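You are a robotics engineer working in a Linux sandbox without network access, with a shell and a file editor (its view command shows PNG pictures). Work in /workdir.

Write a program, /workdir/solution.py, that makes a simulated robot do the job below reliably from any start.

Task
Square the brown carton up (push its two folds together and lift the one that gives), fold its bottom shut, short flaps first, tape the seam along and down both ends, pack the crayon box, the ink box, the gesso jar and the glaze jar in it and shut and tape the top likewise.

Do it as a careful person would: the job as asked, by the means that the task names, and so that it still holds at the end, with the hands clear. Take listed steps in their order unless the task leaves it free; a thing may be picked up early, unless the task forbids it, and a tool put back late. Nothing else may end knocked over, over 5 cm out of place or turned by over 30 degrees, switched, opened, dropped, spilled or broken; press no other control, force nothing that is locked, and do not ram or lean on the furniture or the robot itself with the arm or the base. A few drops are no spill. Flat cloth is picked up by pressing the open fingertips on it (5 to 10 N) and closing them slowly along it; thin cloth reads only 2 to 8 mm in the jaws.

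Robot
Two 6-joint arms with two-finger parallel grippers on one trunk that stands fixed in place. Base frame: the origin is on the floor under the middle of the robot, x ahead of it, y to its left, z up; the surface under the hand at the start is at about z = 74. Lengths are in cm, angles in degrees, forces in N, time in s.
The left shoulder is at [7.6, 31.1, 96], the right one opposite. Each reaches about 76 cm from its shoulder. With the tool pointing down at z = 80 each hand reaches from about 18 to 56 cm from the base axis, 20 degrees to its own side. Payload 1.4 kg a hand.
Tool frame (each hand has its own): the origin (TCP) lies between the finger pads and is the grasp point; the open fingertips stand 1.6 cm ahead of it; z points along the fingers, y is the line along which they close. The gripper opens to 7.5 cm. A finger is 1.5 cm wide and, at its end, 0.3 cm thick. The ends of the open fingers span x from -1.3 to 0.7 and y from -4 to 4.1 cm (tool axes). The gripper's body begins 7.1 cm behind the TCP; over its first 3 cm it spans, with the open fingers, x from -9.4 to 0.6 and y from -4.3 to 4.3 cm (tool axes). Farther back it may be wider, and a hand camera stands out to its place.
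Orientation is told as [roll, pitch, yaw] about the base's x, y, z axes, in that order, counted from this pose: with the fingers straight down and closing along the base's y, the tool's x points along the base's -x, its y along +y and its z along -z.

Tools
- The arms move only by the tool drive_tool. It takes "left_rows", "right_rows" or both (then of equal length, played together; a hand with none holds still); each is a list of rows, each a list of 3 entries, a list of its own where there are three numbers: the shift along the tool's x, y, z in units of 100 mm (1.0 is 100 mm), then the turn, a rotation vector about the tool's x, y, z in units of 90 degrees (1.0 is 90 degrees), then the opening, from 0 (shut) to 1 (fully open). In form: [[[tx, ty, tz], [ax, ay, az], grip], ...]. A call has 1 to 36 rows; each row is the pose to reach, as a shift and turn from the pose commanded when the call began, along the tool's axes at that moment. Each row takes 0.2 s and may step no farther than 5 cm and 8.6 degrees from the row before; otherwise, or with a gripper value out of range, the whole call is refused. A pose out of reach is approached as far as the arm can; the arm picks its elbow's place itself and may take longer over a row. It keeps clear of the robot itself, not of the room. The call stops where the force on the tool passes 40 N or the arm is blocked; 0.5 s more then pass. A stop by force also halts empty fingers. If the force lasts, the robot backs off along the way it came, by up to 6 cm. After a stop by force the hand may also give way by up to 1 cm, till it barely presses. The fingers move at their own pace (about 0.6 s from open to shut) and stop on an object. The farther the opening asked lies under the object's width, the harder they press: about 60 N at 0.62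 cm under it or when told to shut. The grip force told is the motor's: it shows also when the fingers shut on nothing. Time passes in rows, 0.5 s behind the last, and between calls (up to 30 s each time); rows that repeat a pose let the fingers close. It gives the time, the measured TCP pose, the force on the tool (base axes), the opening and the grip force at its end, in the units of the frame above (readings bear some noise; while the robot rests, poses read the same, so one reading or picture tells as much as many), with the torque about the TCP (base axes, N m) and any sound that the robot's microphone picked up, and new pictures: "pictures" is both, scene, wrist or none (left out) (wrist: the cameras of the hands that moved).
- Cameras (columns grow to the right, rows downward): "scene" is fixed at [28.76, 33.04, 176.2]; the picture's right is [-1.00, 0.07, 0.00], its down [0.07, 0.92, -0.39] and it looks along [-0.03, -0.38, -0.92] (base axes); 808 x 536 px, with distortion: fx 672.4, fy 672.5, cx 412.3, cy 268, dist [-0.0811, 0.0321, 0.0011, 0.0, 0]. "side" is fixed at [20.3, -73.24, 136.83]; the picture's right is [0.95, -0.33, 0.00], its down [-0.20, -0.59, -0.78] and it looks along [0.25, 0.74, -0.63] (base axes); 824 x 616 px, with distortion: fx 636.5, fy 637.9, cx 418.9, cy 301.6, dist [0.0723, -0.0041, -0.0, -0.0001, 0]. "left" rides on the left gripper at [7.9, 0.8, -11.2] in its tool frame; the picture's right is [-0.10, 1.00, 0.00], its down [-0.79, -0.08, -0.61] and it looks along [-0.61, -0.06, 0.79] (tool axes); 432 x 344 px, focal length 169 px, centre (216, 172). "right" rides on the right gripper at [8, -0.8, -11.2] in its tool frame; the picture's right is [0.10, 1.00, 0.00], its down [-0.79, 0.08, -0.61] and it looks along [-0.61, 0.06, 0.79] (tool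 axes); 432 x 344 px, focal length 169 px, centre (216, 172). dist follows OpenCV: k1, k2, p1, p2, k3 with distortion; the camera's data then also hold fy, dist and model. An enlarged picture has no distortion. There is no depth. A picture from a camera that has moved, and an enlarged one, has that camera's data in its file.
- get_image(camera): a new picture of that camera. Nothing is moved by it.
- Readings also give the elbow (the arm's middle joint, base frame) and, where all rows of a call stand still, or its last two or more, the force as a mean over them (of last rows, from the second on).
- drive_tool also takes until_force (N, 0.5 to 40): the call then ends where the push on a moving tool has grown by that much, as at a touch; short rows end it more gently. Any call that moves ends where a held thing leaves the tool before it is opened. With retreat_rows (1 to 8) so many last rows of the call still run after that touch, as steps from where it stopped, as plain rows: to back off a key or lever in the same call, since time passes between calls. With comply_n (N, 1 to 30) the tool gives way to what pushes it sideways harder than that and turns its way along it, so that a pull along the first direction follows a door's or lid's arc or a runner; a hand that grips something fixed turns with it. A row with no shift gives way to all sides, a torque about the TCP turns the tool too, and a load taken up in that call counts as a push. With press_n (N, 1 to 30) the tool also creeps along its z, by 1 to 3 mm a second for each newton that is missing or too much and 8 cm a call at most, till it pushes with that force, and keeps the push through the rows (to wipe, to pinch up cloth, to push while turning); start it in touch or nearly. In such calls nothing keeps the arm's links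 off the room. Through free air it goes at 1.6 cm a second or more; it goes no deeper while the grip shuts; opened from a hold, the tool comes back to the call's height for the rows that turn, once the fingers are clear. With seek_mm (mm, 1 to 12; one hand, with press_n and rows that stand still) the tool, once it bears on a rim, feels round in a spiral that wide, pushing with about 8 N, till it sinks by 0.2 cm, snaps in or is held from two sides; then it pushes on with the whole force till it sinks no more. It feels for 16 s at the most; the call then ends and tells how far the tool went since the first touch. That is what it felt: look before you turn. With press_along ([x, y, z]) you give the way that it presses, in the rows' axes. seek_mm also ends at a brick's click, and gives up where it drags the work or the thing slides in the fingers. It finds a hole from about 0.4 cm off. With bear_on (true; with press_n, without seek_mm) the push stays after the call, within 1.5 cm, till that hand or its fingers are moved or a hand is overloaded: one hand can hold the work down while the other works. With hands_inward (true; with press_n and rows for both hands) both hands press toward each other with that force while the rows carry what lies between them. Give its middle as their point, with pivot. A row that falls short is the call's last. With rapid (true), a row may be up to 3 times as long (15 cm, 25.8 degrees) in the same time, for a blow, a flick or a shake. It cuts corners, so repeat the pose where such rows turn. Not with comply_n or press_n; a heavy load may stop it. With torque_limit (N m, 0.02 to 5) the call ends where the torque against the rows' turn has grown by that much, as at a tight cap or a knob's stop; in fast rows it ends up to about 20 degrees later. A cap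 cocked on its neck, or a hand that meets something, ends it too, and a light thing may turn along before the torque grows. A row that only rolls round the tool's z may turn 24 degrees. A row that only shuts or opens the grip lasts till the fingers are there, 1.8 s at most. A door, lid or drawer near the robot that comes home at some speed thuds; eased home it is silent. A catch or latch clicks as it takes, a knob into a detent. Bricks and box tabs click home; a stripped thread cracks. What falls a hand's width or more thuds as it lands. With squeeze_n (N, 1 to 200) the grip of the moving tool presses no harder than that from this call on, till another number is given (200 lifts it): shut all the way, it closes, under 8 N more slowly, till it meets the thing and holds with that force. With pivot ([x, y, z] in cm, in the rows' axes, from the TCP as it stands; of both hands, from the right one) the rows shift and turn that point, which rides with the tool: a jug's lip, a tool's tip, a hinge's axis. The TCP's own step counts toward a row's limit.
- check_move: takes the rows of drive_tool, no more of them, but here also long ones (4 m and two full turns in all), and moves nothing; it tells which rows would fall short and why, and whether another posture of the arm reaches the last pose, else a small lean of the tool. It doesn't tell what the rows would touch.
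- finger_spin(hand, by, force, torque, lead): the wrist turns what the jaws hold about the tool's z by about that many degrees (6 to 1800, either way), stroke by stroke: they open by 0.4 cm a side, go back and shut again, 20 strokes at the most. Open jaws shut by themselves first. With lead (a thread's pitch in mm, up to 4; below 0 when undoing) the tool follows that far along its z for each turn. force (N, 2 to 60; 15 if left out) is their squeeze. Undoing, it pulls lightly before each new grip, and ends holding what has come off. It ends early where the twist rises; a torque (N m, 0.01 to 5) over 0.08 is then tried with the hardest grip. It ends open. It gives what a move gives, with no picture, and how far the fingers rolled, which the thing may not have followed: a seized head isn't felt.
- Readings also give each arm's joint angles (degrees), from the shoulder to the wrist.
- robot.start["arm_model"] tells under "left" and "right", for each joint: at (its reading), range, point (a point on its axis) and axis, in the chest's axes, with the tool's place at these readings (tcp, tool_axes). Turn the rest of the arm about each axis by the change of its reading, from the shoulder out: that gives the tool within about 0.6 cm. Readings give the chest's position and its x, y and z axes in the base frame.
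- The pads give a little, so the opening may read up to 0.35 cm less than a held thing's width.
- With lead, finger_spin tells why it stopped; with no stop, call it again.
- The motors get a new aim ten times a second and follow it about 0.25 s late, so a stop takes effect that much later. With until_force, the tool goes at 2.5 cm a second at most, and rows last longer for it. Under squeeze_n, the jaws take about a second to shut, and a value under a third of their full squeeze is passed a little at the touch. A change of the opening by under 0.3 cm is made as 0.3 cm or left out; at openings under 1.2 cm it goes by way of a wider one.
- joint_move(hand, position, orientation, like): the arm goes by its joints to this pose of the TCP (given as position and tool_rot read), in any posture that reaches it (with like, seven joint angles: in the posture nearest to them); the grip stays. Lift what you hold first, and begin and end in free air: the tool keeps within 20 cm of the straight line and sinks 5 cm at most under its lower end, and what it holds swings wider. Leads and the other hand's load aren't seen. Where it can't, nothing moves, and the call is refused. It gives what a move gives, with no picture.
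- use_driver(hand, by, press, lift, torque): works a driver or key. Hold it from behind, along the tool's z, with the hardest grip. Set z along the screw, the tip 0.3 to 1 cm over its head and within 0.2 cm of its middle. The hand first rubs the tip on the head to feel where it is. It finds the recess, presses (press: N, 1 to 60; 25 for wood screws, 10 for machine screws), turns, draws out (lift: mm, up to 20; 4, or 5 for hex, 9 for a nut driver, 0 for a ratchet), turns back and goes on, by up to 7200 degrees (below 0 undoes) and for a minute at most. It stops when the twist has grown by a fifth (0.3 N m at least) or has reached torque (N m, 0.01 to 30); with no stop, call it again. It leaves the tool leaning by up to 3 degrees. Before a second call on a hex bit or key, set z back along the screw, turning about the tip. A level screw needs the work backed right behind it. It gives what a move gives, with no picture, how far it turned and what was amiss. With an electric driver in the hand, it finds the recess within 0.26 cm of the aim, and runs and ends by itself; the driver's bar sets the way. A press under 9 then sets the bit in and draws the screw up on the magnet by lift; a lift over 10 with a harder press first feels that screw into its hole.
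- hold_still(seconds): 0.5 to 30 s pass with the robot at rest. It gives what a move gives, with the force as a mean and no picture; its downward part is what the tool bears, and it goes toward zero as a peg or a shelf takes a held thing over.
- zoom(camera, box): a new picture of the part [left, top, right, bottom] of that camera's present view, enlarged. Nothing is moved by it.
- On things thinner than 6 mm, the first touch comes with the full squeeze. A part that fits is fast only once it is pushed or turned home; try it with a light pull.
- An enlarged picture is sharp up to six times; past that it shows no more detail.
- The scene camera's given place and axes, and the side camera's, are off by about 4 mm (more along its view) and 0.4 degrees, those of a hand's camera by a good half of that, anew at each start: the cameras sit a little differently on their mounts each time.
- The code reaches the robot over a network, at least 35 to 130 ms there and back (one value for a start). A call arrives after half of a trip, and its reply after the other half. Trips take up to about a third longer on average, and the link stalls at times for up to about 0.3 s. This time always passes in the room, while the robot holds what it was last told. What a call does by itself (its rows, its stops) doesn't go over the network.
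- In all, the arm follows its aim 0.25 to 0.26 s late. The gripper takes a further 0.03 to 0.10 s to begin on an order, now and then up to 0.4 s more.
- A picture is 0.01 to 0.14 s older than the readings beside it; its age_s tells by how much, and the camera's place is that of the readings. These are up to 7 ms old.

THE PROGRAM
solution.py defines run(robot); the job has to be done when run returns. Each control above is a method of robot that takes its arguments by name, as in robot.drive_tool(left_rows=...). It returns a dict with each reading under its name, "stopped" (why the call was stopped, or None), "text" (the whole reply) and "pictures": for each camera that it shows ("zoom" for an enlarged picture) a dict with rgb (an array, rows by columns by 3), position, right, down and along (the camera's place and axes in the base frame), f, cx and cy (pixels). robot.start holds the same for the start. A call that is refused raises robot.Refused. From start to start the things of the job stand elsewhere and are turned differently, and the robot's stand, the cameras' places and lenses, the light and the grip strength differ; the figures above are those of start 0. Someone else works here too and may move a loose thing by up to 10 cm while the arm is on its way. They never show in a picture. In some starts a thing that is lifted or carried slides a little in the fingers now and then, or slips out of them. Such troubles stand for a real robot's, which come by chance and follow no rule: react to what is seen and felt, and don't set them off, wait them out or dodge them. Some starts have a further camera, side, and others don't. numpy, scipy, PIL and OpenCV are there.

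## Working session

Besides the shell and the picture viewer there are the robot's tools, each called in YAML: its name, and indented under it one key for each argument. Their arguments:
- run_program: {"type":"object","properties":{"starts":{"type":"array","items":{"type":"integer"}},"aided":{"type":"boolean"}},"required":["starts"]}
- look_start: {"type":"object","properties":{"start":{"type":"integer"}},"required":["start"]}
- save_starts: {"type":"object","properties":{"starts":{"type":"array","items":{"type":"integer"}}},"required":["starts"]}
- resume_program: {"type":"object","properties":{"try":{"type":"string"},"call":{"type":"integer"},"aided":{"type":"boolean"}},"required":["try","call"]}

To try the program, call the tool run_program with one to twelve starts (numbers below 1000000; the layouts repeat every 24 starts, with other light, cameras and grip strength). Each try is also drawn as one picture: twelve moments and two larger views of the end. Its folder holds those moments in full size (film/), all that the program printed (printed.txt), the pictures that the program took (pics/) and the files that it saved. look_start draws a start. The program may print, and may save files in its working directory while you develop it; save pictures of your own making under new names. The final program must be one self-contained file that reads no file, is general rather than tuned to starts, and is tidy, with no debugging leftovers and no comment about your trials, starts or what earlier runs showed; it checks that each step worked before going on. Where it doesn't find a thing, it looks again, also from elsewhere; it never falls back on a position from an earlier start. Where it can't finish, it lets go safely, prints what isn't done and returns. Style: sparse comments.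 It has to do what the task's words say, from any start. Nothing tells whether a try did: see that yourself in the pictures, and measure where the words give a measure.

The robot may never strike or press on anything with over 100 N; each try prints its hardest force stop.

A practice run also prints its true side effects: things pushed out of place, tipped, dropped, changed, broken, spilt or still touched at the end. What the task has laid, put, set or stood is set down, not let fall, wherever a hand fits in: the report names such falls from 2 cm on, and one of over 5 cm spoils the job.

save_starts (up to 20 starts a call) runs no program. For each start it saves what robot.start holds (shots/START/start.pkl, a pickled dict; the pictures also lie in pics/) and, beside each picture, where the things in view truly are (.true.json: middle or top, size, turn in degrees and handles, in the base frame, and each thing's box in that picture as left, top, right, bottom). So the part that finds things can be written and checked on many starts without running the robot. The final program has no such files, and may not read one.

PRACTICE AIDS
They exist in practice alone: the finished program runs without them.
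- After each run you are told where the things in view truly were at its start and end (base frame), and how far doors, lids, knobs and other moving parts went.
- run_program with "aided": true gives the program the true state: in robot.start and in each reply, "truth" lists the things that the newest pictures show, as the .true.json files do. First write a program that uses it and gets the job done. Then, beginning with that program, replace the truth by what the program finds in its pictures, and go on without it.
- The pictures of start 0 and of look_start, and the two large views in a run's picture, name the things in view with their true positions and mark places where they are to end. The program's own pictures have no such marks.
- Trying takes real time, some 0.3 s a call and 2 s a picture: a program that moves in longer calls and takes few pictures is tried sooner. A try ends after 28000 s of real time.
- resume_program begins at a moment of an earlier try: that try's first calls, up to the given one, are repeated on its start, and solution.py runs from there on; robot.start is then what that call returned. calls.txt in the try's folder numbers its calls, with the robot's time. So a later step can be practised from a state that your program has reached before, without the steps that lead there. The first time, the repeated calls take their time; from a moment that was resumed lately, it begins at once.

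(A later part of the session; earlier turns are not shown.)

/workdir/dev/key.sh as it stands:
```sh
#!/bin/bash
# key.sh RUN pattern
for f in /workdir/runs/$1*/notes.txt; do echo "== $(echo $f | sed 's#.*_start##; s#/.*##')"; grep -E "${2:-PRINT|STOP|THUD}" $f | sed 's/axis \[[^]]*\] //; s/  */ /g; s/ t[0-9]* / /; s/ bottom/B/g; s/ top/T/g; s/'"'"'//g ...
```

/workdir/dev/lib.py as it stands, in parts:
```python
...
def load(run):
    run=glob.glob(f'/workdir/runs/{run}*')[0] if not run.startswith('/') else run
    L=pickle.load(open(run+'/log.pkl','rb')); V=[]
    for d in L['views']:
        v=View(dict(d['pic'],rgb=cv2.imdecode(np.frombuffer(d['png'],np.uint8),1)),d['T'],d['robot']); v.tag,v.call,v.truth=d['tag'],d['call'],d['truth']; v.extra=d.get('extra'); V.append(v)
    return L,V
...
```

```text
truly, at the start (base frame, cm): brown carton middle [51.3, -4.3, 74.2], turned -87.0 degrees; crayon box middle [54.2, 19.1, 75.2], turned -78.0 degrees; brown carton inside top [46.9, -4.6, 82.3], turned -87.0 degrees; ink box middle [70.0, 18.2, 75.8], turned -54.0 degrees; gesso jar middle [43.4, 14.7, 76.0], turned 145.0 degrees; glaze jar middle [42.1, 23.8, 76.0], turned -56.0 degrees; brown carton front bottom flap middle [42.2, -4.8, 74.2], turned to 0.0 degrees (shut 90.0, open 0.0); brown carton back bottom flap middle [43.1, -20.8, 75.1], turned to 0.0 degrees (shut 90.0, open 0.0); brown carton left bottom flap middle [42.4, -1.8, 74.8], turned to 0.0 degrees (shut 90.0, open 0.0); brown carton right bottom flap middle [43.7, -23.8, 74.5], turned to -0.0 degrees (shut 90.0, open 0.0); brown carton back wall middle [52.2, -20.3, 75.1], turned to 178.0 degrees (shut 90.0, open 0.0); brown carton left wall middle [51.2, -1.3, 74.8], turned to 2.0 degrees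 (shut 90.0, open 0.0); brown carton right wall middle [52.4, -23.3, 74.5], turned to 2.0 degrees (shut 90.0, open 0.0); brown carton left top flap middle [59.9, -0.8, 74.8], turned to 0.0 degrees (shut 90.0, open 0.0); brown carton front top flap middle [60.5, -3.8, 74.2], turned to 0.0 degrees (shut 90.0, open 0.0); brown carton back top flap middle [61.3, -19.8, 75.1], turned to 0.0 degrees (shut 90.0, open 0.0)
truly, at the end (base frame, cm): brown carton middle [52.0, -10.9, 79.2], turned -45.0 degrees; crayon box middle [45.2, -10.8, 75.9], turned 132.0 degrees; brown carton inside top [46.2, -16.7, 74.8], turned -45.0 degrees; ink box middle [40.1, -14.5, 76.5], turned 136.0 degrees; gesso jar middle [52.2, -17.5, 76.7], turned 45.0 degrees; glaze jar middle [49.2, -23.8, 76.7], turned -163.0 degrees; ledge peg middle [42.5, -74.0, 75.8], turned -90.0 degrees; ledge peg middle [42.5, -78.5, 75.8], turned -90.0 degrees; easel top rail middle [55.0, -54.5, 74.7], turned 0.0 degrees; easel mast middle [55.4, -60.0, 74.6], turned -90.0 degrees; easel upright middle [55.5, -65.0, 74.7], turned -90.0 degrees; brown carton back wall middle [40.4, -22.5, 79.2], turned to 90.3 degrees (shut 90.0, open 0.0); brass rail nut middle [42.5, -84.0, 74.7], turned 180.0 degrees; easel upright middle [55.5, -70.0, 74.7], turned -90.0 degrees; brown carton back top flap middle [43.3, -19.6, 84.3], turned to 90.1 degrees (shut 90.0, open 0.0)
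truly, parts that move: brown carton front bottom flap turns from 90 (shut) to 0 (open) degrees: 0 at the start, -0.9 to 90.3 on the way, 90 at the end; brown carton back bottom flap turns from 90 (shut) to 0 (open) degrees: 0 at the start, 0 to 90.3 on the way, 90 at the end; brown carton left bottom flap turns from 90 (shut) to 0 (open) degrees: 0 at the start, 0 to 120.8 on the way, 89.7 at the end; brown carton right bottom flap turns from 90 (shut) to 0 (open) degrees: -0 at the start, -0 to 117.4 on the way, 89.7 at the end; brown carton back wall turns from 90 (shut) to 0 (open) degrees: 178 at the start, 45 to 178 on the way, 90.3 at the end; brown carton left wall turns from 90 (shut) to 0 (open) degrees: 2 at the start, 2 to 135 on the way, 89.7 at the end; brown carton right wall turns from 90 (shut) to 0 (open) degrees: 2 at the start, 2 to 135 on the way, 89.7 at the end; brown carton left top flap turns from 90 (shut) to 0 (open) degrees: 0 at the start, -1.7 to 115.2 on the way, 89.9 at the end
ok 607 1423 2947

start 77: the program ran to its end; ended at 1155 s after 482 calls; force stops 0; side effects: none; picture: runs/064_start77/film.png
truly, at the start (base frame, cm): crayon box middle [39.3, 12.2, 75.2], turned -84.0 degrees; brown carton inside top [40.4, -12.6, 82.3], turned -94.0 degrees; ink box middle [53.3, 8.0, 75.8], turned -96.0 degrees; gesso jar middle [31.4, 13.4, 76.0], turned -171.0 degrees; glaze jar middle [49.9, 17.7, 76.0], turned 16.0 degrees; brown carton front bottom flap middle [35.7, -12.2, 74.2], turned to 0.0 degrees (shut 90.0, open 0.0); brown carton back bottom flap middle [34.5, -28.1, 75.1], turned to 0.0 degrees (shut 90.0, open 0.0); brown carton left bottom flap middle [36.4, -9.2, 74.8], turned to 0.0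 degrees (shut 90.0, open 0.0); brown carton back wall middle [43.6, -28.9, 75.1], turned to 178.0 degrees (shut 90.0, open 0.0); brown carton left wall middle [45.1, -9.9, 74.8], turned to 2.0 degrees (shut 90.0, open 0.0); brown carton right bottom flap middle [34.6, -31.2, 74.5], turned to -0.0 degrees (shut 90.0, open 0.0); brown carton right wall middle [43.4, -31.9, 74.5], turned to 2.0 degrees (shut 90.0, open 0.0); brown carton front top flap middle [53.9, -13.6, 74.2], turned to 0.0 degrees (shut 90.0, open 0.0); brown carton left top flap middle [53.8, -10.6, 74.8], turned to 0.0 degrees (shut 90.0, open 0.0); brown carton back top flap middle [52.7, -29.6, 75.1], turned to 0.0 degrees (shut 90.0, open 0.0); brown carton right top flap middle [52.1, -32.5, 74.5], turned to -0.0 degrees (shut 90.0, open 0.0)
truly, at the end (base frame, cm): brown carton middle [46.0, -11.0, 79.2], turned -46.0 degrees; crayon box middle [39.3, -10.9, 75.9], turned -49.0 degrees; brown carton inside top [40.1, -16.6, 74.8], turned -46.0 degrees; ink box middle [34.3, -14.4, 76.5], turned -45.0 degrees; gesso jar middle [45.4, -17.4, 76.7], turned 107.0 degrees; glaze jar middle [43.3, -24.1, 76.7], turned -72.0 degrees; easel top rail middle [45.0, -59.5, 74.7], turned 0.0 degrees; red tape gun middle [45.4, -49.5, 76.9], turned -1.0 degrees; easel mast middle [45.4, -65.0, 74.6], turned -90.0 degrees; ledge peg middle [32.5, -79.0, 75.8], turned -90.0 degrees; easel upright middle [45.5, -70.0, 74.7], turned -90.0 degrees; easel upright middle [45.5, -75.0, 74.7], turned -90.0 degrees; ledge peg middle [32.5, -83.5, 75.8], turned -90.0 degrees; brown carton back wall middle [34.2, -22.4, 79.2], turned to 90.2 degrees (shut 90.0, open 0.0); brown carton back top flap middle [37.2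, -19.5, 84.3], turned to 90.1 degrees (shut 90.0, open 0.0); brass rail nut middle [32.5, -89.0, 74.7], turned 180.0 degrees
truly, parts that move: brown carton front bottom flap turns from 90 (shut) to 0 (open) degrees: 0 at the start, -0.5 to 90.3 on the way, 90 at the end; brown carton back bottom flap turns from 90 (shut) to 0 (open) degrees: 0 at the start, -1.7 to 90.3 on the way, 90 at the end; brown carton left bottom flap turns from 90 (shut) to 0 (open) degrees: 0 at the start, 0 to 116.8 on the way, 89.7 at the end; brown carton back wall turns from 90 (shut) to 0 (open) degrees: 178 at the start, 45 to 178 on the way, 90.2 at the end; brown carton left wall turns from 90 (shut) to 0 (open) degrees: 2 at the start, 2 to 135 on the way, 89.8 at the end; brown carton right bottom flap turns from 90 (shut) to 0 (open) degrees: -0 at the start, -0 to 117.2 on the way, 89.7 at the end; brown carton right wall turns from 90 (shut) to 0 (open) degrees: 2 at the start, 2 to 135 on the way, 89.8 at the end; brown carton front top flap turns from 90 (shut) to 0 (open) degrees: 0 at the start, -0.1 to 90.3 on the way, 90.3 at the end
ok 482 1154 2465

start 78: the program ran to its end; ended at 1308 s after 542 calls; force stops 0; side effects: none; picture: runs/064_start78/film.png
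truly, at the start (base frame, cm): brown carton middle [45.5, -7.0, 74.2], turned -95.0 degrees; crayon box middle [53.8, 15.8, 75.2], turned -109.0 degrees; brown carton inside top [41.0, -6.6, 82.3], turned -95.0 degrees; ink box middle [64.2, 21.2, 75.8], turned 71.0 degrees; gesso jar middle [40.4, 10.9, 76.0], turned 117.0 degrees; glaze jar middle [39.7, 23.2, 76.0], turned 3.0 degrees; brown carton front bottom flap middle [36.4, -6.2, 74.2], turned to 0.0 degrees (shut 90.0, open 0.0); brown carton left bottom flap middle [37.0, -3.3, 74.8], turned to 0.0 degrees (shut 90.0, open 0.0); brown carton back bottom flap middle [35.1, -22.2, 75.1], turned to 0.0 degrees (shut 90.0, open 0.0); brown carton left wall middle [45.7, -4.0, 74.8], turned to 2.0 degrees (shut 90.0, open 0.0); brown carton back wall middle [44.2, -22.9, 75.1], turned to 178.0 degrees (shut 90.0, open 0.0); brown carton left top flap middle [54.4, -4.7, 74.8], turned to 0.0 degrees (shut 90.0, open 0.0); brown carton front top flap middle [54.6, -7.7, 74.2], turned to 0.0 degrees (shut 90.0, open 0.0); brown carton back top flap middle [53.3, -23.7, 75.1], turned to 0.0 degrees (shut 90.0, open 0.0)
truly, at the end (base frame, cm): brown carton middle [47.6, -10.2, 79.2], turned -49.0 degrees; crayon box middle [40.6, -9.7, 75.9], turned -55.0 degrees; brown carton inside top [41.4, -15.5, 74.8], turned -49.0 degrees; ink box middle [35.8, -13.4, 76.5], turned 132.0 degrees; gesso jar middle [46.3, -16.3, 76.7], turned 71.0 degrees; glaze jar middle [43.7, -22.8, 76.7], turned -109.0 degrees; ledge peg middle [37.5, -74.0, 75.8], turned -90.0 degrees; easel top rail middle [50.0, -54.5, 74.7], turned 0.0 degrees; ledge peg middle [37.5, -78.5, 75.8], turned -90.0 degrees; easel mast middle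 [50.4, -60.0, 74.6], turned -90.0 degrees; easel upright middle [50.5, -65.0, 74.7], turned -90.0 degrees; easel upright middle [50.5, -70.0, 74.7], turned -90.0 degrees; brass rail nut middle [37.5, -84.0, 74.7], turned 180.0 degrees; red tape gun middle [51.9, -41.9, 76.9], turned -4.0 degrees; brown carton back wall middle [35.2, -20.9, 79.2], turned to 90.2 degrees (shut 90.0, open 0.0); brown carton back top flap middle [38.3, -18.2, 84.3], turned to 90.1 degrees (shut 90.0, open 0.0)
truly, parts that move: brown carton front bottom flap turns from 90 (shut) to 0 (open) degrees: 0 at the start, -1.7 to 90.3 on the way, 90 at the end; brown carton left bottom flap turns from 90 (shut) to 0 (open) degrees: 0 at the start, 0 to 117 on the way, 89.7 at the end; brown carton back bottom flap turns from 90 (shut) to 0 (open) degrees: 0 at the start, -0.9 to 90.3 on the way, 90 at the end; brown carton left wall turns from 90 (shut) to 0 (open) degrees: 2 at the start, 2 to 135 on the way, 89.8 at the end; brown carton back wall turns from 90 (shut) to 0 (open) degrees: 178 at the start, 45 to 178 on the way, 90.2 at the end; brown carton left top flap turns from 90 (shut) to 0 (open) degrees: 0 at the start, -1.5 to 115.6 on the way, 90 at the end; brown carton front top flap turns from 90 (shut) to 0 (open) degrees: 0 at the start, -0.6 to 90.3 on the way, 90.3 at the end; brown carton back top flap turns from 90 (shut) to 0 (open) degrees: 0 at the start, -1.1 to 90.3 on the way, 90.1 at the end
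ok 542 1307 2636

start 79: the program ran to its end; ended at 1331 s after 554 calls; force stops 0; side effects: none; picture: runs/064_start79/film.png
truly, at the start (base frame, cm): crayon box middle [43.5, 7.5, 75.2], turned -87.0 degrees; brown carton inside top [39.5, -13.5, 82.3], turned -90.0 degrees; ink box middle [59.3, 7.1, 75.8], turned 42.0 degrees; gesso jar middle [34.0, 4.0, 76.0], turned -90.0 degrees; glaze jar middle [30.6, 11.7, 76.0], turned 129.0 degrees; brown carton left bottom flap middle [35.3, -10.5, 74.8], turned to 0.0 degrees (shut 90.0, open 0.0); brown carton front bottom flap middle [34.9, -13.5, 74.2], turned to 0.0 degrees (shut 90.0, open 0.0); brown carton left wall middle [44.0, -10.5, 74.8], turned to 2.0 degrees (shut 90.0, open 0.0); brown carton back bottom flap middle [34.9, -29.5, 75.1], turned to 0.0 degrees (shut 90.0, open 0.0); brown carton right bottom flap middle [35.2, -32.5, 74.5], turned to -0.0 degrees (shut 90.0, open 0.0); brown carton back wall middle [44.0, -29.5, 75.1], turned to 178.0 degrees (shut 90.0, open 0.0); brown carton left top flap middle [52.7, -10.5, 74.8], turned to 0.0 degrees (shut 90.0, open 0.0); brown carton right wall middle [44.0, -32.5, 74.5], turned to 2.0 degrees (shut 90.0, open 0.0); brown carton front top flap middle [53.1, -13.5, 74.2], turned to 0.0 degrees (shut 90.0, open 0.0); brown carton back top flap middle [53.1, -29.5, 75.1], turned to 0.0 degrees (shut 90.0, open 0.0); brown carton right top flap middle [52.7, -32.5, 74.5], turned to -0.0 degrees (shut 90.0, open 0.0)
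truly, at the end (base frame, cm): brown carton middle [47.4, -10.2, 79.2], turned -45.0 degrees; crayon box middle [40.5, -10.2, 75.9], turned 131.0 degrees; brown carton inside top [41.7, -16.0, 74.8], turned -45.0 degrees; ink box middle [35.7, -14.2, 76.5], turned 136.0 degrees; gesso jar middle [47.0, -16.4, 76.7], turned 151.0 degrees; glaze jar middle [44.2, -22.7, 76.7], turned 23.0 degrees; red tape gun middle [46.0, -51.2, 76.9], turned 0.0 degrees; easel top rail middle [45.0, -64.5, 74.7], turned 0.0 degrees; easel mast middle [45.4, -70.0, 74.6], turned -90.0 degrees; easel upright middle [45.5, -75.0, 74.7], turned -90.0 degrees; ledge peg middle [32.5, -84.0, 75.8], turned -90.0 degrees; brown carton back wall middle [35.9, -21.7, 79.2], turned to 90.1 degrees (shut 90.0, open 0.0); easel upright middle [45.5, -80.0, 74.7], turned -90.0 degrees; brown carton back top flap middle [38.7, -18.9, 84.3], turned to 90.1 degrees (shut 90.0, open 0.0); ledge peg middle [32.5, -88.5, 75.8], turned -90.0 degrees; brown carton right top flap middle [46.7, -21.0, 83.9], turned to 89.9 degrees (shut 90.0, open 0.0)
truly, parts that move: brown carton left bottom flap turns from 90 (shut) to 0 (open) degrees: 0 at the start, 0 to 122 on the way, 89.7 at the end; brown carton front bottom flap turns from 90 (shut) to 0 (open) degrees: 0 at the start, -0.8 to 90.3 on the way, 90 at the end; brown carton left wall turns from 90 (shut) to 0 (open) degrees: 2 at the start, 2 to 135 on the way, 89.9 at the end; brown carton back bottom flap turns from 90 (shut) to 0 (open) degrees: 0 at the start, -1.2 to 90.3 on the way, 90 at the end; brown carton right bottom flap turns from 90 (shut) to 0 (open) degrees: -0 at the start, -0 to 118.5 on the way, 89.7 at the end; brown carton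 back wall turns from 90 (shut) to 0 (open) degrees: 178 at the start, 45 to 178 on the way, 90.1 at the end; brown carton left top flap turns from 90 (shut) to 0 (open) degrees: 0 at the start, -1.5 to 114.7 on the way, 89.9 at the end; brown carton right wall turns from 90 (shut) to 0 (open) degrees: 2 at the start, 2 to 135 on the way, 89.9 at the end
ok 554 1331 2663

start 81: the program ran to its end; ended at 1354 s after 554 calls; force stops 0; side effects: none; picture: runs/064_start81/film.png
truly, at the start (base frame, cm): brown carton middle [51.0, -7.7, 74.2], turned -92.0 degrees; crayon box middle [49.2, 14.3, 75.2], turned -65.0 degrees; brown carton inside top [46.5, -7.6, 82.3], turned -92.0 degrees; ink box middle [63.3, 19.8, 75.8], turned 153.0 degrees; gesso jar middle [36.2, 10.1, 76.0], turned -54.0 degrees; glaze jar middle [36.6, 21.4, 76.0], turned -77.0 degrees; brown carton back bottom flap middle [41.3, -23.4, 75.1], turned to 0.0 degrees (shut 90.0, open 0.0); brown carton front bottom flap middle [41.9, -7.4, 74.2], turned to 0.0 degrees (shut 90.0, open 0.0); brown carton left bottom flap middle [42.3, -4.4, 74.8], turned to 0.0 degrees (shut 90.0, open 0.0); brown carton back wall middle [50.5, -23.7, 75.1], turned to 178.0 degrees (shut 90.0, open 0.0); brown carton left wall middle [51.1, -4.7, 74.8], turned to 2.0 degrees (shut 90.0, open 0.0); brown carton back top flap middle [59.6, -24.0, 75.1], turned to 0.0 degrees (shut 90.0, open 0.0); brown carton front top flap middle [60.1, -8.0, 74.2], turned to 0.0 degrees (shut 90.0, open 0.0); brown carton left top flap middle [59.8, -5.0, 74.8], turned to 0.0 degrees (shut 90.0, open 0.0); red tape gun middle [51.8, -42.1, 76.9], turned 2.0 degrees; leaflet middle [74.1, -11.5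, 87.3], turned -90.0 degrees
truly, at the end (base frame, cm): brown carton middle [47.4, -6.9, 79.2], turned -45.0 degrees; crayon box middle [40.4, -6.7, 75.9], turned 133.0 degrees; brown carton inside top [41.6, -12.7, 74.8], turned -45.0 degrees; ink box middle [35.5, -10.7, 76.5], turned -43.0 degrees; gesso jar middle [46.7, -12.7, 76.7], turned -95.0 degrees; glaze jar middle [44.1, -19.2, 76.7], turned -163.0 degrees; ledge peg middle [37.5, -74.0, 75.8], turned -90.0 degrees; easel top rail middle [50.0, -54.5, 74.7], turned 0.0 degrees; ledge peg middle [37.5, -78.5, 75.8], turned -90.0 degrees; easel mast middle [50.4, -60.0, 74.6], turned -90.0 degrees; easel upright middle [50.5, -65.0, 74.7], turned -90.0 degrees; easel upright middle [50.5, -70.0, 74.7], turned -90.0 degrees; brass rail nut middle [37.5, -84.0, 74.7], turned 180.0 degrees; red tape gun middle [51.8, -42.0, 76.9], turned 3.0 degrees; brown carton back wall middle [35.8, -18.5, 79.2], turned to 90.1 degrees (shut 90.0, open 0.0)
truly, parts that move: brown carton back bottom flap turns from 90 (shut) to 0 (open) degrees: 0 at the start, -1.7 to 90.3 on the way, 90 at the end; brown carton front bottom flap turns from 90 (shut) to 0 (open) degrees: 0 at the start, -0.3 to 90.3 on the way, 90 at the end; brown carton left bottom flap turns from 90 (shut) to 0 (open) degrees: 0 at the start, 0 to 117.6 on the way, 89.7 at the end; brown carton back wall turns from 90 (shut) to 0 (open) degrees: 178 at the start, 45 to 178 on the way, 90.1 at the end; brown carton left wall turns from 90 (shut) to 0 (open) degrees: 2 at the start, 2 to 135 on the way, 89.9 at the end; brown carton back top flap turns from 90 (shut) to 0 (open) degrees: 0 at the start, -1 to 90.3 on the way, 90.2 at the end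; brown carton front top flap turns from 90 (shut) to 0 (open) degrees: 0 at the start, -1.1 to 90.3 on the way, 90.3 at the end; brown carton left top flap turns from 90 (shut) to 0 (open) degrees: 0 at the start, -2.8 to 116.3 on the way, 90 at the end
ok 554 1353 2790

start 82: the program ran to its end; ended at 1449 s after 658 calls; force stops 0; side effects: none; picture: runs/064_start82/film.png
truly, at the start (base frame, cm): crayon box middle [47.9, 21.8, 75.2], turned -105.0 degrees; brown carton inside top [44.5, -3.5, 82.3], turned -90.0 degrees; ink box middle [63.2, 22.0, 75.8], turned 147.0 degrees; gesso jar middle [60.6, 11.3, 76.0], turned 91.0 degrees; glaze jar middle [39.5, 24.4, 76.0], turned -179.0 degrees; brown carton back bottom flap middle [39.9, -19.5, 75.1], turned to 0.0 degrees (shut 90.0, open 0.0); brown carton front bottom flap middle [39.9, -3.5, 74.2], turned to 0.0 degrees (shut 90.0, open 0.0); brown carton left bottom flap middle [40.3, -0.5, 74.8], turned to 0.0 degrees (shut 90.0, open 0.0); brown carton right bottom flap middle [40.2, -22.5, 74.5], turned to -0.0 degrees (shut 90.0, open 0.0); brown carton back wall middle [49.0, -19.5, 75.1], turned to 178.0 degrees (shut 90.0, open 0.0); brown carton left wall middle [49.0, -0.5, 74.8], turned to 2.0 degrees (shut 90.0, open 0.0); brown carton right wall middle [49.0, -22.5, 74.5], turned to 2.0 degrees (shut 90.0, open 0.0); brown carton back top flap middle [58.1, -19.5, 75.1], turned to 0.0 degrees (shut 90.0, open 0.0); brown carton front top flap middle [58.1, -3.5, 74.2], turned to 0.0 degrees (shut 90.0, open 0.0); brown carton left top flap middle [57.7, -0.5, 74.8], turned to 0.0 degrees (shut 90.0, open 0.0); brown carton right top flap middle [57.7, -22.5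, 74.5], turned to -0.0 degrees (shut 90.0, open 0.0)
truly, at the end (base frame, cm): brown carton middle [47.4, -9.9, 79.2], turned -44.0 degrees; crayon box middle [40.3, -9.7, 75.9], turned 134.0 degrees; brown carton inside top [41.7, -15.8, 74.8], turned -44.0 degrees; ink box middle [36.0, -14.1, 77.0], turned 137.0 degrees; gesso jar middle [47.0, -16.2, 76.7], turned -2.0 degrees; ledge peg middle [37.5, -74.0, 75.8], turned -90.0 degrees; ledge peg middle [37.5, -78.5, 75.8], turned -90.0 degrees; easel top rail middle [50.0, -54.5, 74.7], turned 0.0 degrees; easel mast middle [50.4, -60.0, 74.6], turned -90.0 degrees; easel upright middle [50.5, -65.0, 74.7], turned -90.0 degrees; easel upright middle [50.5, -70.0, 74.7], turned -90.0 degrees; brass rail nut middle [37.5, -84.0, 74.7], turned 180.0 degrees; brown carton back wall middle [36.1, -21.7, 79.2], turned to 90.5 degrees (shut 90.0, open 0.0); red tape gun middle [51.5, -41.2, 76.9], turned 1.0 degrees; brown carton back top flap middle [38.9, -18.8, 84.3], turned to 90.1 degrees (shut 90.0, open 0.0)
truly, parts that move: brown carton back bottom flap turns from 90 (shut) to 0 (open) degrees: 0 at the start, -1.5 to 90.3 on the way, 90 at the end; brown carton front bottom flap turns from 90 (shut) to 0 (open) degrees: 0 at the start, -1.9 to 90.3 on the way, 90 at the end; brown carton left bottom flap turns from 90 (shut) to 0 (open) degrees: 0 at the start, 0 to 115.9 on the way, 89.7 at the end; brown carton right bottom flap turns from 90 (shut) to 0 (open) degrees: -0 at the start, -0 to 124.9 on the way, 89.7 at the end; brown carton back wall turns from 90 (shut) to 0 (open) degrees: 178 at the start, 45 to 178 on the way, 90.5 at the end; brown carton left wall turns from 90 (shut) to 0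 (open) degrees: 2 at the start, 2 to 135 on the way, 89.5 at the end; brown carton right wall turns from 90 (shut) to 0 (open) degrees: 2 at the start, 2 to 135 on the way, 89.5 at the end; brown carton back top flap turns from 90 (shut) to 0 (open) degrees: 0 at the start, -1.3 to 90.3 on the way, 90.1 at the end
ok 658 1448 2762

start 93: the program ran to its end; ended at 619 s after 231 calls; force stops 0; side effects: none; picture: runs/064_start93/film.png
truly, at the start (base frame, cm): brown carton middle [49.9, -16.7, 74.2], turned -81.0 degrees; crayon box middle [56.3, 9.9, 75.2], turned -92.0 degrees; brown carton inside top [45.5, -17.4, 82.3], turned -81.0 degrees; ink box middle [66.6, 10.0, 75.8], turned 35.0 degrees; gesso jar middle [46.0, 0.6, 76.0], turned 60.0 degrees; glaze jar middle [43.8, 10.7, 76.0], turned -28.0 degrees; brown carton left bottom flap middle [40.8, -15.1, 74.8], turned to 0.0 degrees (shut 90.0, open 0.0); brown carton front bottom flap middle [40.9, -18.2, 74.2], turned to 0.0 degrees (shut 90.0, open 0.0); brown carton left wall middle [49.4, -13.8, 74.8], turned to 2.0 degrees (shut 90.0, open 0.0); brown carton back bottom flap middle [43.4, -34.0, 75.1], turned to 0.0 degrees (shut 90.0, open 0.0); brown carton right bottom flap middle [44.2, -36.9, 74.5], turned to -0.0 degrees (shut 90.0, open 0.0); brown carton back wall middle [52.4, -32.5, 75.1], turned to 178.0 degrees (shut 90.0, open 0.0); brown carton left top flap middle [58.1, -12.4, 74.8], turned to 0.0 degrees (shut 90.0, open 0.0); brown carton front top flap middle [58.9, -15.3, 74.2], turned to 0.0 degrees (shut 90.0, open 0.0); brown carton right wall middle [52.9, -35.5, 74.5], turned to 2.0 degrees (shut 90.0, open 0.0); brown carton back top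 flap middle [61.4, -31.1, 75.1], turned to 0.0 degrees (shut 90.0, open 0.0)
truly, at the end (base frame, cm): brown carton middle [51.3, -23.4, 74.2], turned -44.0 degrees; crayon box middle [56.3, 9.9, 75.2], turned -92.0 degrees; brown carton inside top [48.2, -26.6, 82.3], turned -44.0 degrees; ink box middle [66.6, 10.0, 75.8], turned 35.0 degrees; gesso jar middle [46.0, 0.6, 76.0], turned 60.0 degrees; glaze jar middle [43.8, 10.7, 76.0], turned -28.0 degrees; brown carton back top flap middle [57.6, -16.9, 90.5], turned to 0.2 degrees (shut 90.0, open 0.0); brown carton back wall middle [51.3, -23.4, 90.5], turned to 89.9 degrees (shut 90.0, open 0.0); brown carton left top flap middle [49.4, -9.4, 82.4], turned to 1.2 degrees (shut 90.0, open 0.0); brown carton left wall middle [43.3, -15.6, 82.4], turned to 90.1 degrees (shut 90.0, open 0.0); brown carton left bottom flap middle [42.7, -22.0, 82.4], turned to 86.0 degrees (shut 90.0, open 0.0); brown carton back bottom flap middle [45.0, -29.9, 89.4], turned to 15.7 degrees (shut 90.0, open 0.0); brown carton right bottom flap middle [53.0, -31.9, 82.3], turned to 86.3 degrees (shut 90.0, open 0.0); brown carton front top flap middle [57.7, -16.9, 74.2], turned to 0.9 degrees (shut 90.0, open 0.0); brown carton front bottom flap middle [45.6, -29.3, 76.8], turned to 40.1 degrees (shut 90.0, open 0.0); brown carton right top flap middle [65.4, -24.9, 82.3], turned to 0.0 degrees (shut 90.0, open 0.0)
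truly, parts that move: brown carton left bottom flap turns from 90 (shut) to 0 (open) degrees: 0 at the start, 0 to 124.1 on the way, 86 at the end; brown carton front bottom flap turns from 90 (shut) to 0 (open) degrees: 0 at the start, -1.1 to 74.8 on the way, 40.1 at the end; brown carton left wall turns from 90 (shut) to 0 (open) degrees: 2 at the start, 2 to 135 on the way, 90.1 at the end; brown carton back bottom flap turns from 90 (shut) to 0 (open) degrees: 0 at the start, -1.4 to 59.8 on the way, 15.7 at the end; brown carton right bottom flap turns from 90 (shut) to 0 (open) degrees: -0 at the start, -0 to 119 on the way, 86.3 at the end; brown carton back wall turns from 90 (shut) to 0 (open) degrees: 178 at the start, 45 to 178 on the way, 89.9 at the end; brown carton left top flap turns from 90 (shut) to 0 (open) degrees: 0 at the start, 0 to 1.3 on the way, 1.2 at the end; brown carton front top flap turns from 90 (shut) to 0 (open) degrees: 0 at the start, -0.4 to 9.4 on the way, 0.9 at the end
FAILED 5 Trouble('the carton is not to be seen')

start 96: the program ran to its end; ended at 1404 s after 582 calls; force stops 0; side effects: none; picture: runs/064_start96/film.png
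truly, at the start (base frame, cm): brown carton middle [36.8, -9.0, 74.2], turned -101.0 degrees; crayon box middle [38.8, 12.9, 75.2], turned -56.0 degrees; brown carton inside top [32.4, -8.2, 82.3], turned -101.0 degrees; ink box middle [49.2, 12.9, 75.8], turned -81.0 degrees; gesso jar middle [27.9, 9.6, 76.0], turned -103.0 degrees; glaze jar middle [28.5, 17.4, 76.0], turned -85.0 degrees; brown carton left bottom flap middle [28.7, -4.4, 74.8], turned to 0.0 degrees (shut 90.0, open 0.0); brown carton front bottom flap middle [27.8, -7.3, 74.2], turned to 0.0 degrees (shut 90.0, open 0.0); brown carton left wall middle [37.3, -6.0, 74.8], turned to 2.0 degrees (shut 90.0, open 0.0); brown carton back bottom flap middle [24.9, -23.0, 75.1], turned to 0.0 degrees (shut 90.0, open 0.0); brown carton back wall middle [33.8, -24.7, 75.1], turned to 178.0 degrees (shut 90.0, open 0.0); brown carton right bottom flap middle [24.7, -26.0, 74.5], turned to -0.0 degrees (shut 90.0, open 0.0); brown carton left top flap middle [45.9, -7.6, 74.8], turned to 0.0 degrees (shut 90.0, open 0.0); brown carton front top flap middle [45.8, -10.7, 74.2], turned to 0.0 degrees (shut 90.0, open 0.0); brown carton right wall middle [33.3, -27.7, 74.5], turned to 2.0 degrees (shut 90.0, open 0.0); brown carton back top flap middle [42.8, -26.4, 75.1], turned to 0.0 degrees (shut 90.0, open 0.0)
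truly, at the end (base frame, cm): brown carton middle [44.6, -14.0, 79.2], turned -54.0 degrees; crayon box middle [37.9, -12.8, 75.9], turned -60.0 degrees; brown carton inside top [37.9, -18.8, 74.8], turned -54.0 degrees; ink box middle [32.4, -15.9, 76.5], turned 127.0 degrees; gesso jar middle [43.2, -20.1, 76.7], turned 115.0 degrees; glaze jar middle [39.4, -25.7, 76.7], turned 139.0 degrees; easel top rail middle [40.0, -59.5, 74.7], turned 0.0 degrees; easel mast middle [40.4, -65.0, 74.6], turned -90.0 degrees; easel upright middle [40.5, -70.0, 74.7], turned -90.0 degrees; ledge peg middle [27.5, -79.0, 75.8], turned -90.0 degrees; red tape gun middle [47.0, -46.9, 76.9], turned -4.0 degrees; easel upright middle [40.5, -75.0, 74.7], turned -90.0 degrees; ledge peg middle [27.5, -83.5, 75.8], turned -90.0 degrees; brown carton back wall middle [31.3, -23.6, 79.2], turned to 90.2 degrees (shut 90.0, open 0.0); brown carton back top flap middle [34.6, -21.2, 84.3], turned to 90.1 degrees (shut 90.0, open 0.0); brown carton right top flap middle [42.1, -24.6, 83.9], turned to 90.0 degrees (shut 90.0, open 0.0)
truly, parts that move: brown carton left bottom flap turns from 90 (shut) to 0 (open) degrees: 0 at the start, 0 to 115 on the way, 89.7 at the end; brown carton front bottom flap turns from 90 (shut) to 0 (open) degrees: 0 at the start, -2.9 to 90.3 on the way, 90 at the end; brown carton left wall turns from 90 (shut) to 0 (open) degrees: 2 at the start, 2 to 135 on the way, 89.8 at the end; brown carton back bottom flap turns from 90 (shut) to 0 (open) degrees: 0 at the start, -1.5 to 90.3 on the way, 90 at the end; brown carton back wall turns from 90 (shut) to 0 (open) degrees: 178 at the start, 45 to 178 on the way, 90.2 at the end; brown carton right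 bottom flap turns from 90 (shut) to 0 (open) degrees: -0 at the start, -0 to 122 on the way, 89.7 at the end; brown carton left top flap turns from 90 (shut) to 0 (open) degrees: 0 at the start, -1.7 to 116 on the way, 90 at the end; brown carton front top flap turns from 90 (shut) to 0 (open) degrees: 0 at the start, -0.7 to 90.3 on the way, 90.2 at the end
ok 582 1403 2928

start 104: the program ran to its end; ended at 601 s after 248 calls; force stops 0; side effects: none; picture: runs/064_start104/film.png
truly, at the start (base frame, cm): brown carton middle [54.0, -18.5, 74.2], turned -90.0 degrees; crayon box middle [53.5, 2.5, 75.2], turned -87.0 degrees; brown carton inside top [49.5, -18.5, 82.3], turned -90.0 degrees; ink box middle [65.6, 0.9, 75.8], turned -54.0 degrees; gesso jar middle [45.6, -1.1, 76.0], turned -52.0 degrees; glaze jar middle [45.2, 9.5, 76.0], turned -74.0 degrees; brown carton left bottom flap middle [45.3, -15.5, 74.8], turned to 0.0 degrees (shut 90.0, open 0.0); brown carton front bottom flap middle [44.9, -18.5, 74.2], turned to 0.0 degrees (shut 90.0, open 0.0); brown carton back bottom flap middle [44.9, -34.5, 75.1], turned to 0.0 degrees (shut 90.0, open 0.0); brown carton left wall middle [54.0, -15.5, 74.8], turned to 2.0 degrees (shut 90.0, open 0.0); brown carton back wall middle [54.0, -34.5, 75.1], turned to 178.0 degrees (shut 90.0, open 0.0); brown carton left top flap middle [62.7, -15.5, 74.8], turned to 0.0 degrees (shut 90.0, open 0.0); brown carton front top flap middle [63.1, -18.5, 74.2], turned to 0.0 degrees (shut 90.0, open 0.0)
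truly, at the end (base frame, cm): brown carton middle [40.6, -28.9, 87.1], turned -40.0 degrees; crayon box middle [53.5, 2.5, 75.2], turned -87.0 degrees; brown carton inside top [45.9, -22.7, 91.6], turned -40.0 degrees; ink box middle [65.6, 0.9, 75.8], turned -54.0 degrees; gesso jar middle [45.6, -1.1, 76.0], turned -52.0 degrees; glaze jar middle [45.2, 9.5, 76.0], turned -74.0 degrees; brown carton left bottom flap middle [40.5, -18.1, 91.8], turned to 90.0 degrees (shut 90.0, open 0.0); brown carton front bottom flap middle [43.2, -25.8, 92.2], turned to 90.2 degrees (shut 90.0, open 0.0); brown carton left wall middle [37.4, -15.4, 87.1], turned to 89.8 degrees (shut 90.0, open 0.0); brown carton back bottom flap middle [48.6, -19.6, 92.2], turned to 90.3 degrees (shut 90.0, open 0.0); brown carton back wall middle [51.2, -16.5, 87.1], turned to 90.2 degrees (shut 90.0, open 0.0); brown carton right bottom flap middle [51.3, -27.3, 91.8], turned to 90.0 degrees (shut 90.0, open 0.0); brown carton left top flap middle [37.4, -15.4, 78.4], turned to -0.0 degrees (shut 90.0, open 0.0); brown carton right wall middle [54.4, -29.9, 87.1], turned to 89.8 degrees (shut 90.0, open 0.0); brown carton front top flap middle [40.7, -28.8, 78.0], turned to 1.8 degrees (shut 90.0, open 0.0); brown carton back top flap middle [51.3, -16.4, 78.0], turned to -0.7 degrees (shut 90.0, open 0.0)
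truly, parts that move: brown carton left bottom flap turns from 90 (shut) to 0 (open) degrees: 0 at the start, 0 to 123.4 on the way, 90 at the end; brown carton front bottom flap turns from 90 (shut) to 0 (open) degrees: 0 at the start, -0.8 to 90.3 on the way, 90.2 at the end; brown carton back bottom flap turns from 90 (shut) to 0 (open) degrees: 0 at the start, -0.9 to 90.3 on the way, 90.3 at the end; brown carton left wall turns from 90 (shut) to 0 (open) degrees: 2 at the start, 2 to 135 on the way, 89.8 at the end; brown carton back wall turns from 90 (shut) to 0 (open) degrees: 178 at the start, 45 to 178 on the way, 90.2 at the end; brown carton left top flap turns from 90 (shut) to 0 (open) degrees: 0 at the start, 0 to 0 on the way, -0 at the end; brown carton front top flap turns from 90 (shut) to 0 (open) degrees: 0 at the start, -0.1 to 1.8 on the way, 1.8 at the end; brown carton back top flap turns from 90 (shut) to 0 (open) degrees: 0 at the start, -0.7 to 3.1 on the way, -0.7 at the end
FAILED 7 Trouble('it did not work in several tries')
```

```bash
cd /workdir; W=150 dev/key.sh 064 | head -60; cl() { sed 's/axis \[[^]]*\] //; s/  */ /g; s/ t[0-9]* / /; s/ bottom/B/g; s/ top/T/g; s/'"'"'//g' | cut -c1-200; }; awk '/== 2 /{f=1} f' runs/064_start93/notes.txt | cl | head -40
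```

```text
== 104
#228 !there is no room or reach to take the carton.
#233 !there is no room or reach to take the carton.
#238 !there is no room or reach to take the carton.
#243 !there is no room or reach to take the carton.
== 73
== 74
== 75
#50 !there is no room or reach to take the folds.
#285 !the fingers missed the crayon box.
#399 STOP stopped in row 1 (right hand): the held thing left the tool
#399 !a move was cut short: stopped in row 1 (right hand): the held thing left the tool
== 76
#171 !a pose is out of reach of the right arm.
#363 !the fingers missed the ink box.
#378 STOP stopped in row 4 (right hand): the held thing left the tool
#378 !a move was cut short: stopped in row 4 (right hand): the held thing left the tool
== 77
== 78
#64 !the carton did not give.
== 79
#285 !the fingers missed the crayon box.
== 81
#65 !the carton did not give.
== 82
#337 !the fingers missed the ink box.
#368 STOP stopped in row 5 (right hand): the held thing left the tool
#368 !a move was cut short: stopped in row 5 (right hand): the held thing left the tool
#390 STOP stopped in row 13 (right hand): the held thing left the tool
#390 THUD drive_tool
#390 !a move was cut short: stopped in row 13 (right hand): the held thing left the tool
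#472 STOP stopped in row 7 (right hand): the held thing left the tool
#472 THUD drive_tool
#472 !a move was cut short: stopped in row 7 (right hand): the held thing left the tool
== 93
#168 PRINT Once more: the carton is not to be seen.
#199 PRINT Once more: the carton is not to be seen.
== 96
#308 STOP stopped in row 5 (left hand): the held thing left the tool
#308 !a move was cut short: stopped in row 5 (left hand): the held thing left the tool
#330 STOP stopped in row 5 (left hand): the held thing left the tool
#330 !a move was cut short: stopped in row 5 (left hand): the held thing left the tool
#393 STOP stopped in row 5 (right hand): the held thing left the tool
#393 THUD drive_tool
#393 !a move was cut short: stopped in row 5 (right hand): the held thing left the tool
#73 == 2 turn itsB up
#78 see carton [ 46.3 -22.26 2.85 74. 92.6 0. 0. 0. 0. ] q 0.49 3 true [ 47.05 -21.5 82.4 ] age 0 corner 92.10 yaw -87.00 tilt 0 {}
#78 . stances [ 46. -19. 0.] ((62, -5), 40, 0) ((62, 5), 33, 0)
#88 poor fit carton [ 44.2 -19.21 6.75 74. 89. 0. 0. 0. 0. ] 0.11
#88 . tip 196.16 -106.54
#88 see carton [ 46. -18.95 -0.3 74. 89. 0. 0. 0. 0. ] q 0.47 3 true [ 46.75 -18.25 87.1 ] age 0 corner 90.20 yaw -90.00 tilt 90 {}
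#88 == 3 fold the shortB flaps
#93 see carton [ 46. -19. -0.6 74. 88.6 0. 0. 0. 0. ] q 0.42 3 true [ 46.75 -18.25 87.1 ] age 0 corner 90.20 yaw -90.00 tilt 90 {}
#93 . stances (38, 25, -0.5) (22, 17, -0.5)
#101 see carton [ 46.15 -18.9 0. 74. 89.6 0. 70. 0. 74. ] q 0.45 3 true [ 47.05 -18.2 87.1 ] age 0 corner 90.00 yaw -90.00 tilt 90 {leftB: 74, rightB: 71}
#101 == 4 fold the nearB flap
#106 see carton [ 46.05 -18.9 -3. 74. 89.6 0. 70. 0. 74. ] q 0.38 3 true [ 47.05 -18.2 87.1 ] age 0 corner 90.00 yaw -90.00 tilt 90 {leftB: 74, rightB: 71}
#106 . tilt 10 None
#122 see carton [ 46.35 -19.6 -2.7 74. 92.4 -2. 70. 42. 74. ] q 0.43 3 true [ 47.05 -18.9 87.1 ] age 0 corner 87.60 yaw -93.00 tilt 90 {leftB: 88, frontB: 41, rightB: 83}
#122 == 5 fold the farB flap
#126 see carton [ 46.35 -19.55 -3.75 74. 92. -2. 70. 42. 74. ] q 0.40 3 true [ 47.05 -18.9 87.1 ] age 0 corner 87.60 yaw -93.00 tilt 90 {leftB: 88, frontB: 41, rightB: 83}
#126 . tilt 20 [ 46. -20.5 50. ]
#139 poor fit carton [ 53.65 -20.9 42.8 74. 89. 42. 70. 42. 74. ] 0.15
#139 poor fit carton [ 53.55 -21. 42.8 74. 89. 94. 70. 94. 74. ] 0.13
#144 poor fit carton [ 53.85 -19.95 42.05 74. 85.4 94. 70. 94. 74. ] 0.13
#149 poor fit carton [ 53.8 -20.9 45.2 74. 90.6 94. 70. 94. 74. ] 0.13
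#154 poor fit carton [ 53.65 -20.2 47.6 74. 92.2 94. 70. 94. 74. ] 0.14
#155 poor fit carton [ 48.8 -25.7 47.25 74. 89.2 94. 70. 94. 74. ] 0.13
#155 poor fit carton [ 50.15 -27.1 46.2 74. 91.8 94. 70. 94. 74. ] 0.09
#155 poor fit carton [ 50. -20.35 -45.3 74. 84.4 94. 70. 94. 74. ] 0.14
#155 poor fit carton [ 56.45 -31.6 -17.4 74. 86.8 94. 70. 94. 74. ] 0.09
#160 poor fit carton [ 52.6 -21.3 39.45 74. 84.2 94. 70. 94. 74. ] 0.13
#160 poor fit carton [ 54.1 -19.55 44.4 74. 86.2 94. 70. 94. 74. ] 0.20
#160 poor fit carton [ 50.05 -27.1 45.6 74. 86.6 94. 70. 94. 74. ] 0.09
#160 poor fit carton [ 54.1 -19.5 44.85 74. 86.6 94. 70. 94. 74. ] 0.20
#163 poor fit carton [ 54.1 -19.55 44.7 74. 86. 94. 70. 94. 74. ] 0.24
#163 poor fit carton [ 54.05 -19.55 45.15 74. 87.2 94. 70. 94. 74. ] 0.24
#163 poor fit carton [ 62.05 -36.35 12.6 74. 88. 94. 70. 94. 74. ] 0.14
#163 poor fit carton [ 50.15 -27.2 45.75 74. 86.4 94. 70. 94. 74. ] 0.12
#168 PRINT Once more: the carton is not to be seen.
#171 poor fit carton [ 50.8 -24.4 -16.2 74. 88.4 94. 70. 94. 74. ] 0.04
#171 poor fit carton [ 52.6 -22.3 -41.25 74. 92.6 94. 70. 42. 74. ] 0.09
#176 poor fit carton [ 52.8 -23.4 -47.4 74. 89.2 94. 70. 42. 74. ] 0.07
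#181 poor fit carton [ 48.55 -25.75 47.7 74. 89.2 94. 70. 42. 74. ] 0.13
#186 poor fit carton [ 51.4 -21.35 -43.5 74. 87.2 94. 70. 42. 74. ] 0.11
```

View /workdir/runs/064_start93/film.png

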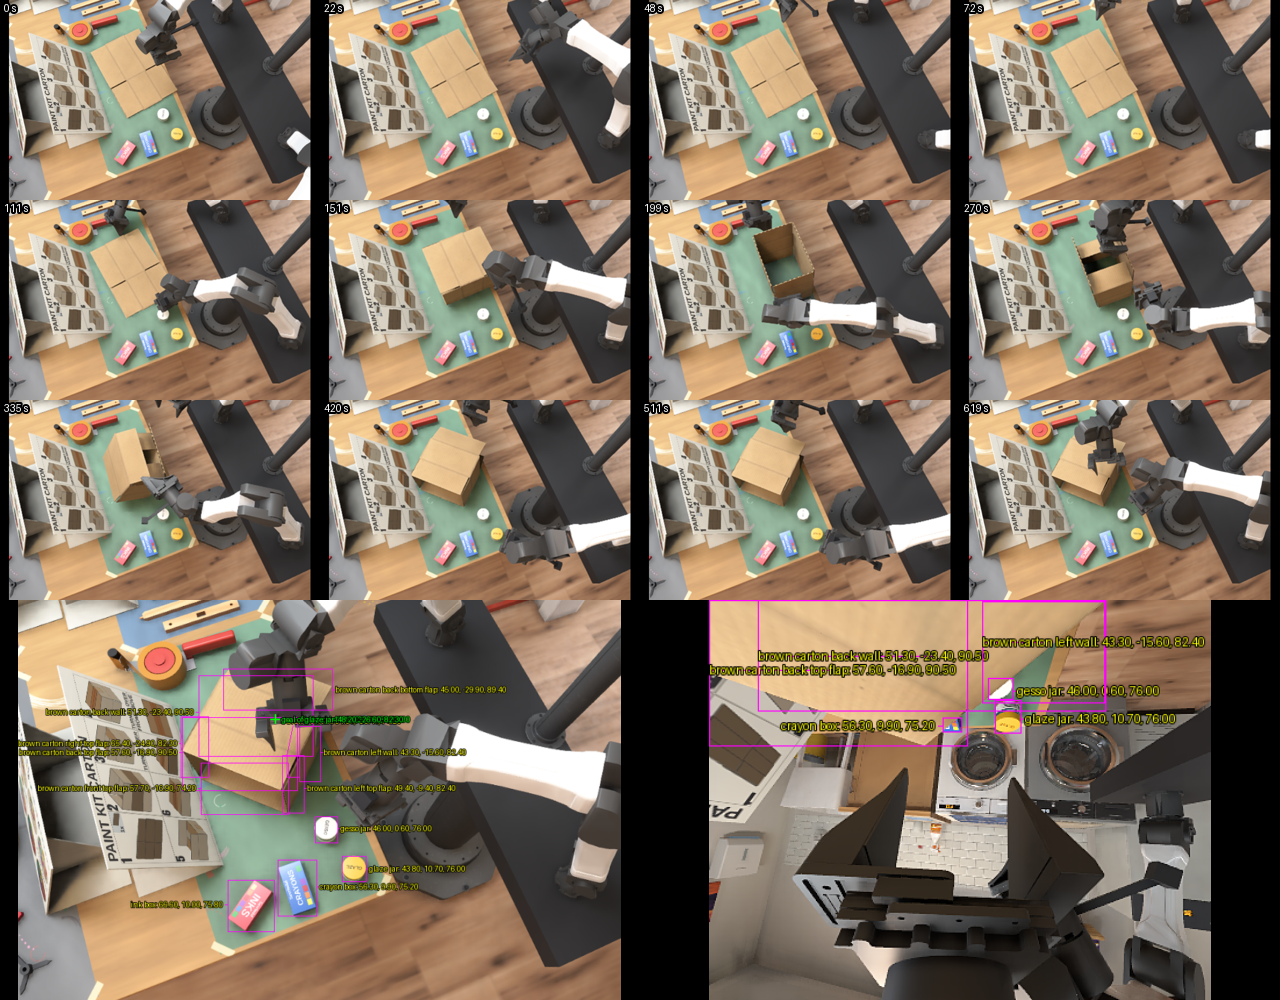

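```bash
cd /workdir; ls runs/064_start93/film | tr '\n' ' '; python3 - <<'E'
import pickle
L=pickle.load(open('runs/064_start93/log.pkl','rb'))['log']
for r in L:
    if 123<=r['call']<=136: print(r['call'],r['name'],r['time'],r['left_position'],r['left_tool_rot'],r['left_grip_width'],r['left_contact_force'],r.get('heard'),r['right_position'])
E
for s in 93:064 69:063; do grep -h "front bottom flap\|back bottom" runs/${s##*:}_start${s%%:*}/*.txt | head -0; done; grep -h -A3 "== 5" runs/063_start69/notes.txt runs/064_start104/notes.txt | sed 's/axis \[[^]]*\] //; s/  */ /g' | cut -c1-220
```

```text
00_0s.png 01_22s.png 02_48s.png 03_72s.png 04_111s.png 05_151s.png 06_199s.png 07_270s.png 08_335s.png 09_420s.png 10_511s.png 11_619s.png 123 drive_tool 316.0 [55.26, -3.37, 99.69] [8.1, -70.9, -100.3] 3.78 [-1.9, 0.2, -1.5] None [33.36, -26.41, 109.1]
#123 t318 == 5 fold the far bottom flap
#127 t327 see carton [ 46.75 -17.55 0.15 73.85 91.6 -2. 70. 42. 74. ] q 0.35 3 true [ 47.55 -17.1 87.1 ] age 0 corner 87.80 yaw -89.00 tilt 90 {'left bottom': 88, 'front bottom': 41, 'right bottom': 84}
#127 t327 . tilt 20 [ 46. -20.5 50. ]
#140 t366 see carton [ 45.9 -20.7 49.4 73.85 91. 42. 70. 38. 74. ] q 0.40 3 true [ 46.7 -20.45 87.1 ] age 0 corner 89.00 yaw -40.00 tilt 90 {'left bottom': 86, 'front bottom': 35, 'back bottom': 43, 'right bottom': 87}
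--
#127 t327 == 5 fold the far bottom flap
#127 t327 . make room -5.99 [ 46. -19. 0.] 4.22
#132 t338 see carton [ 47.2 -18.9 -3. 73.75 90.2 -2. 70. 42. 74. ] q 0.40 3 true [ 47.85 -19.05 87.1 ] age 0 corner 90.30 yaw -93.00 tilt 90 {'left bottom': 85, 'front bottom': 41, 'right bottom': 86}
#132 t338 . stances [ 46. -19. 0.] ((30, 30), 40, 0) ((30, 30), 40, 0)Traceback (most recent call last):
  File "<stdin>", line 4, in <module>
KeyError: 'time'
```

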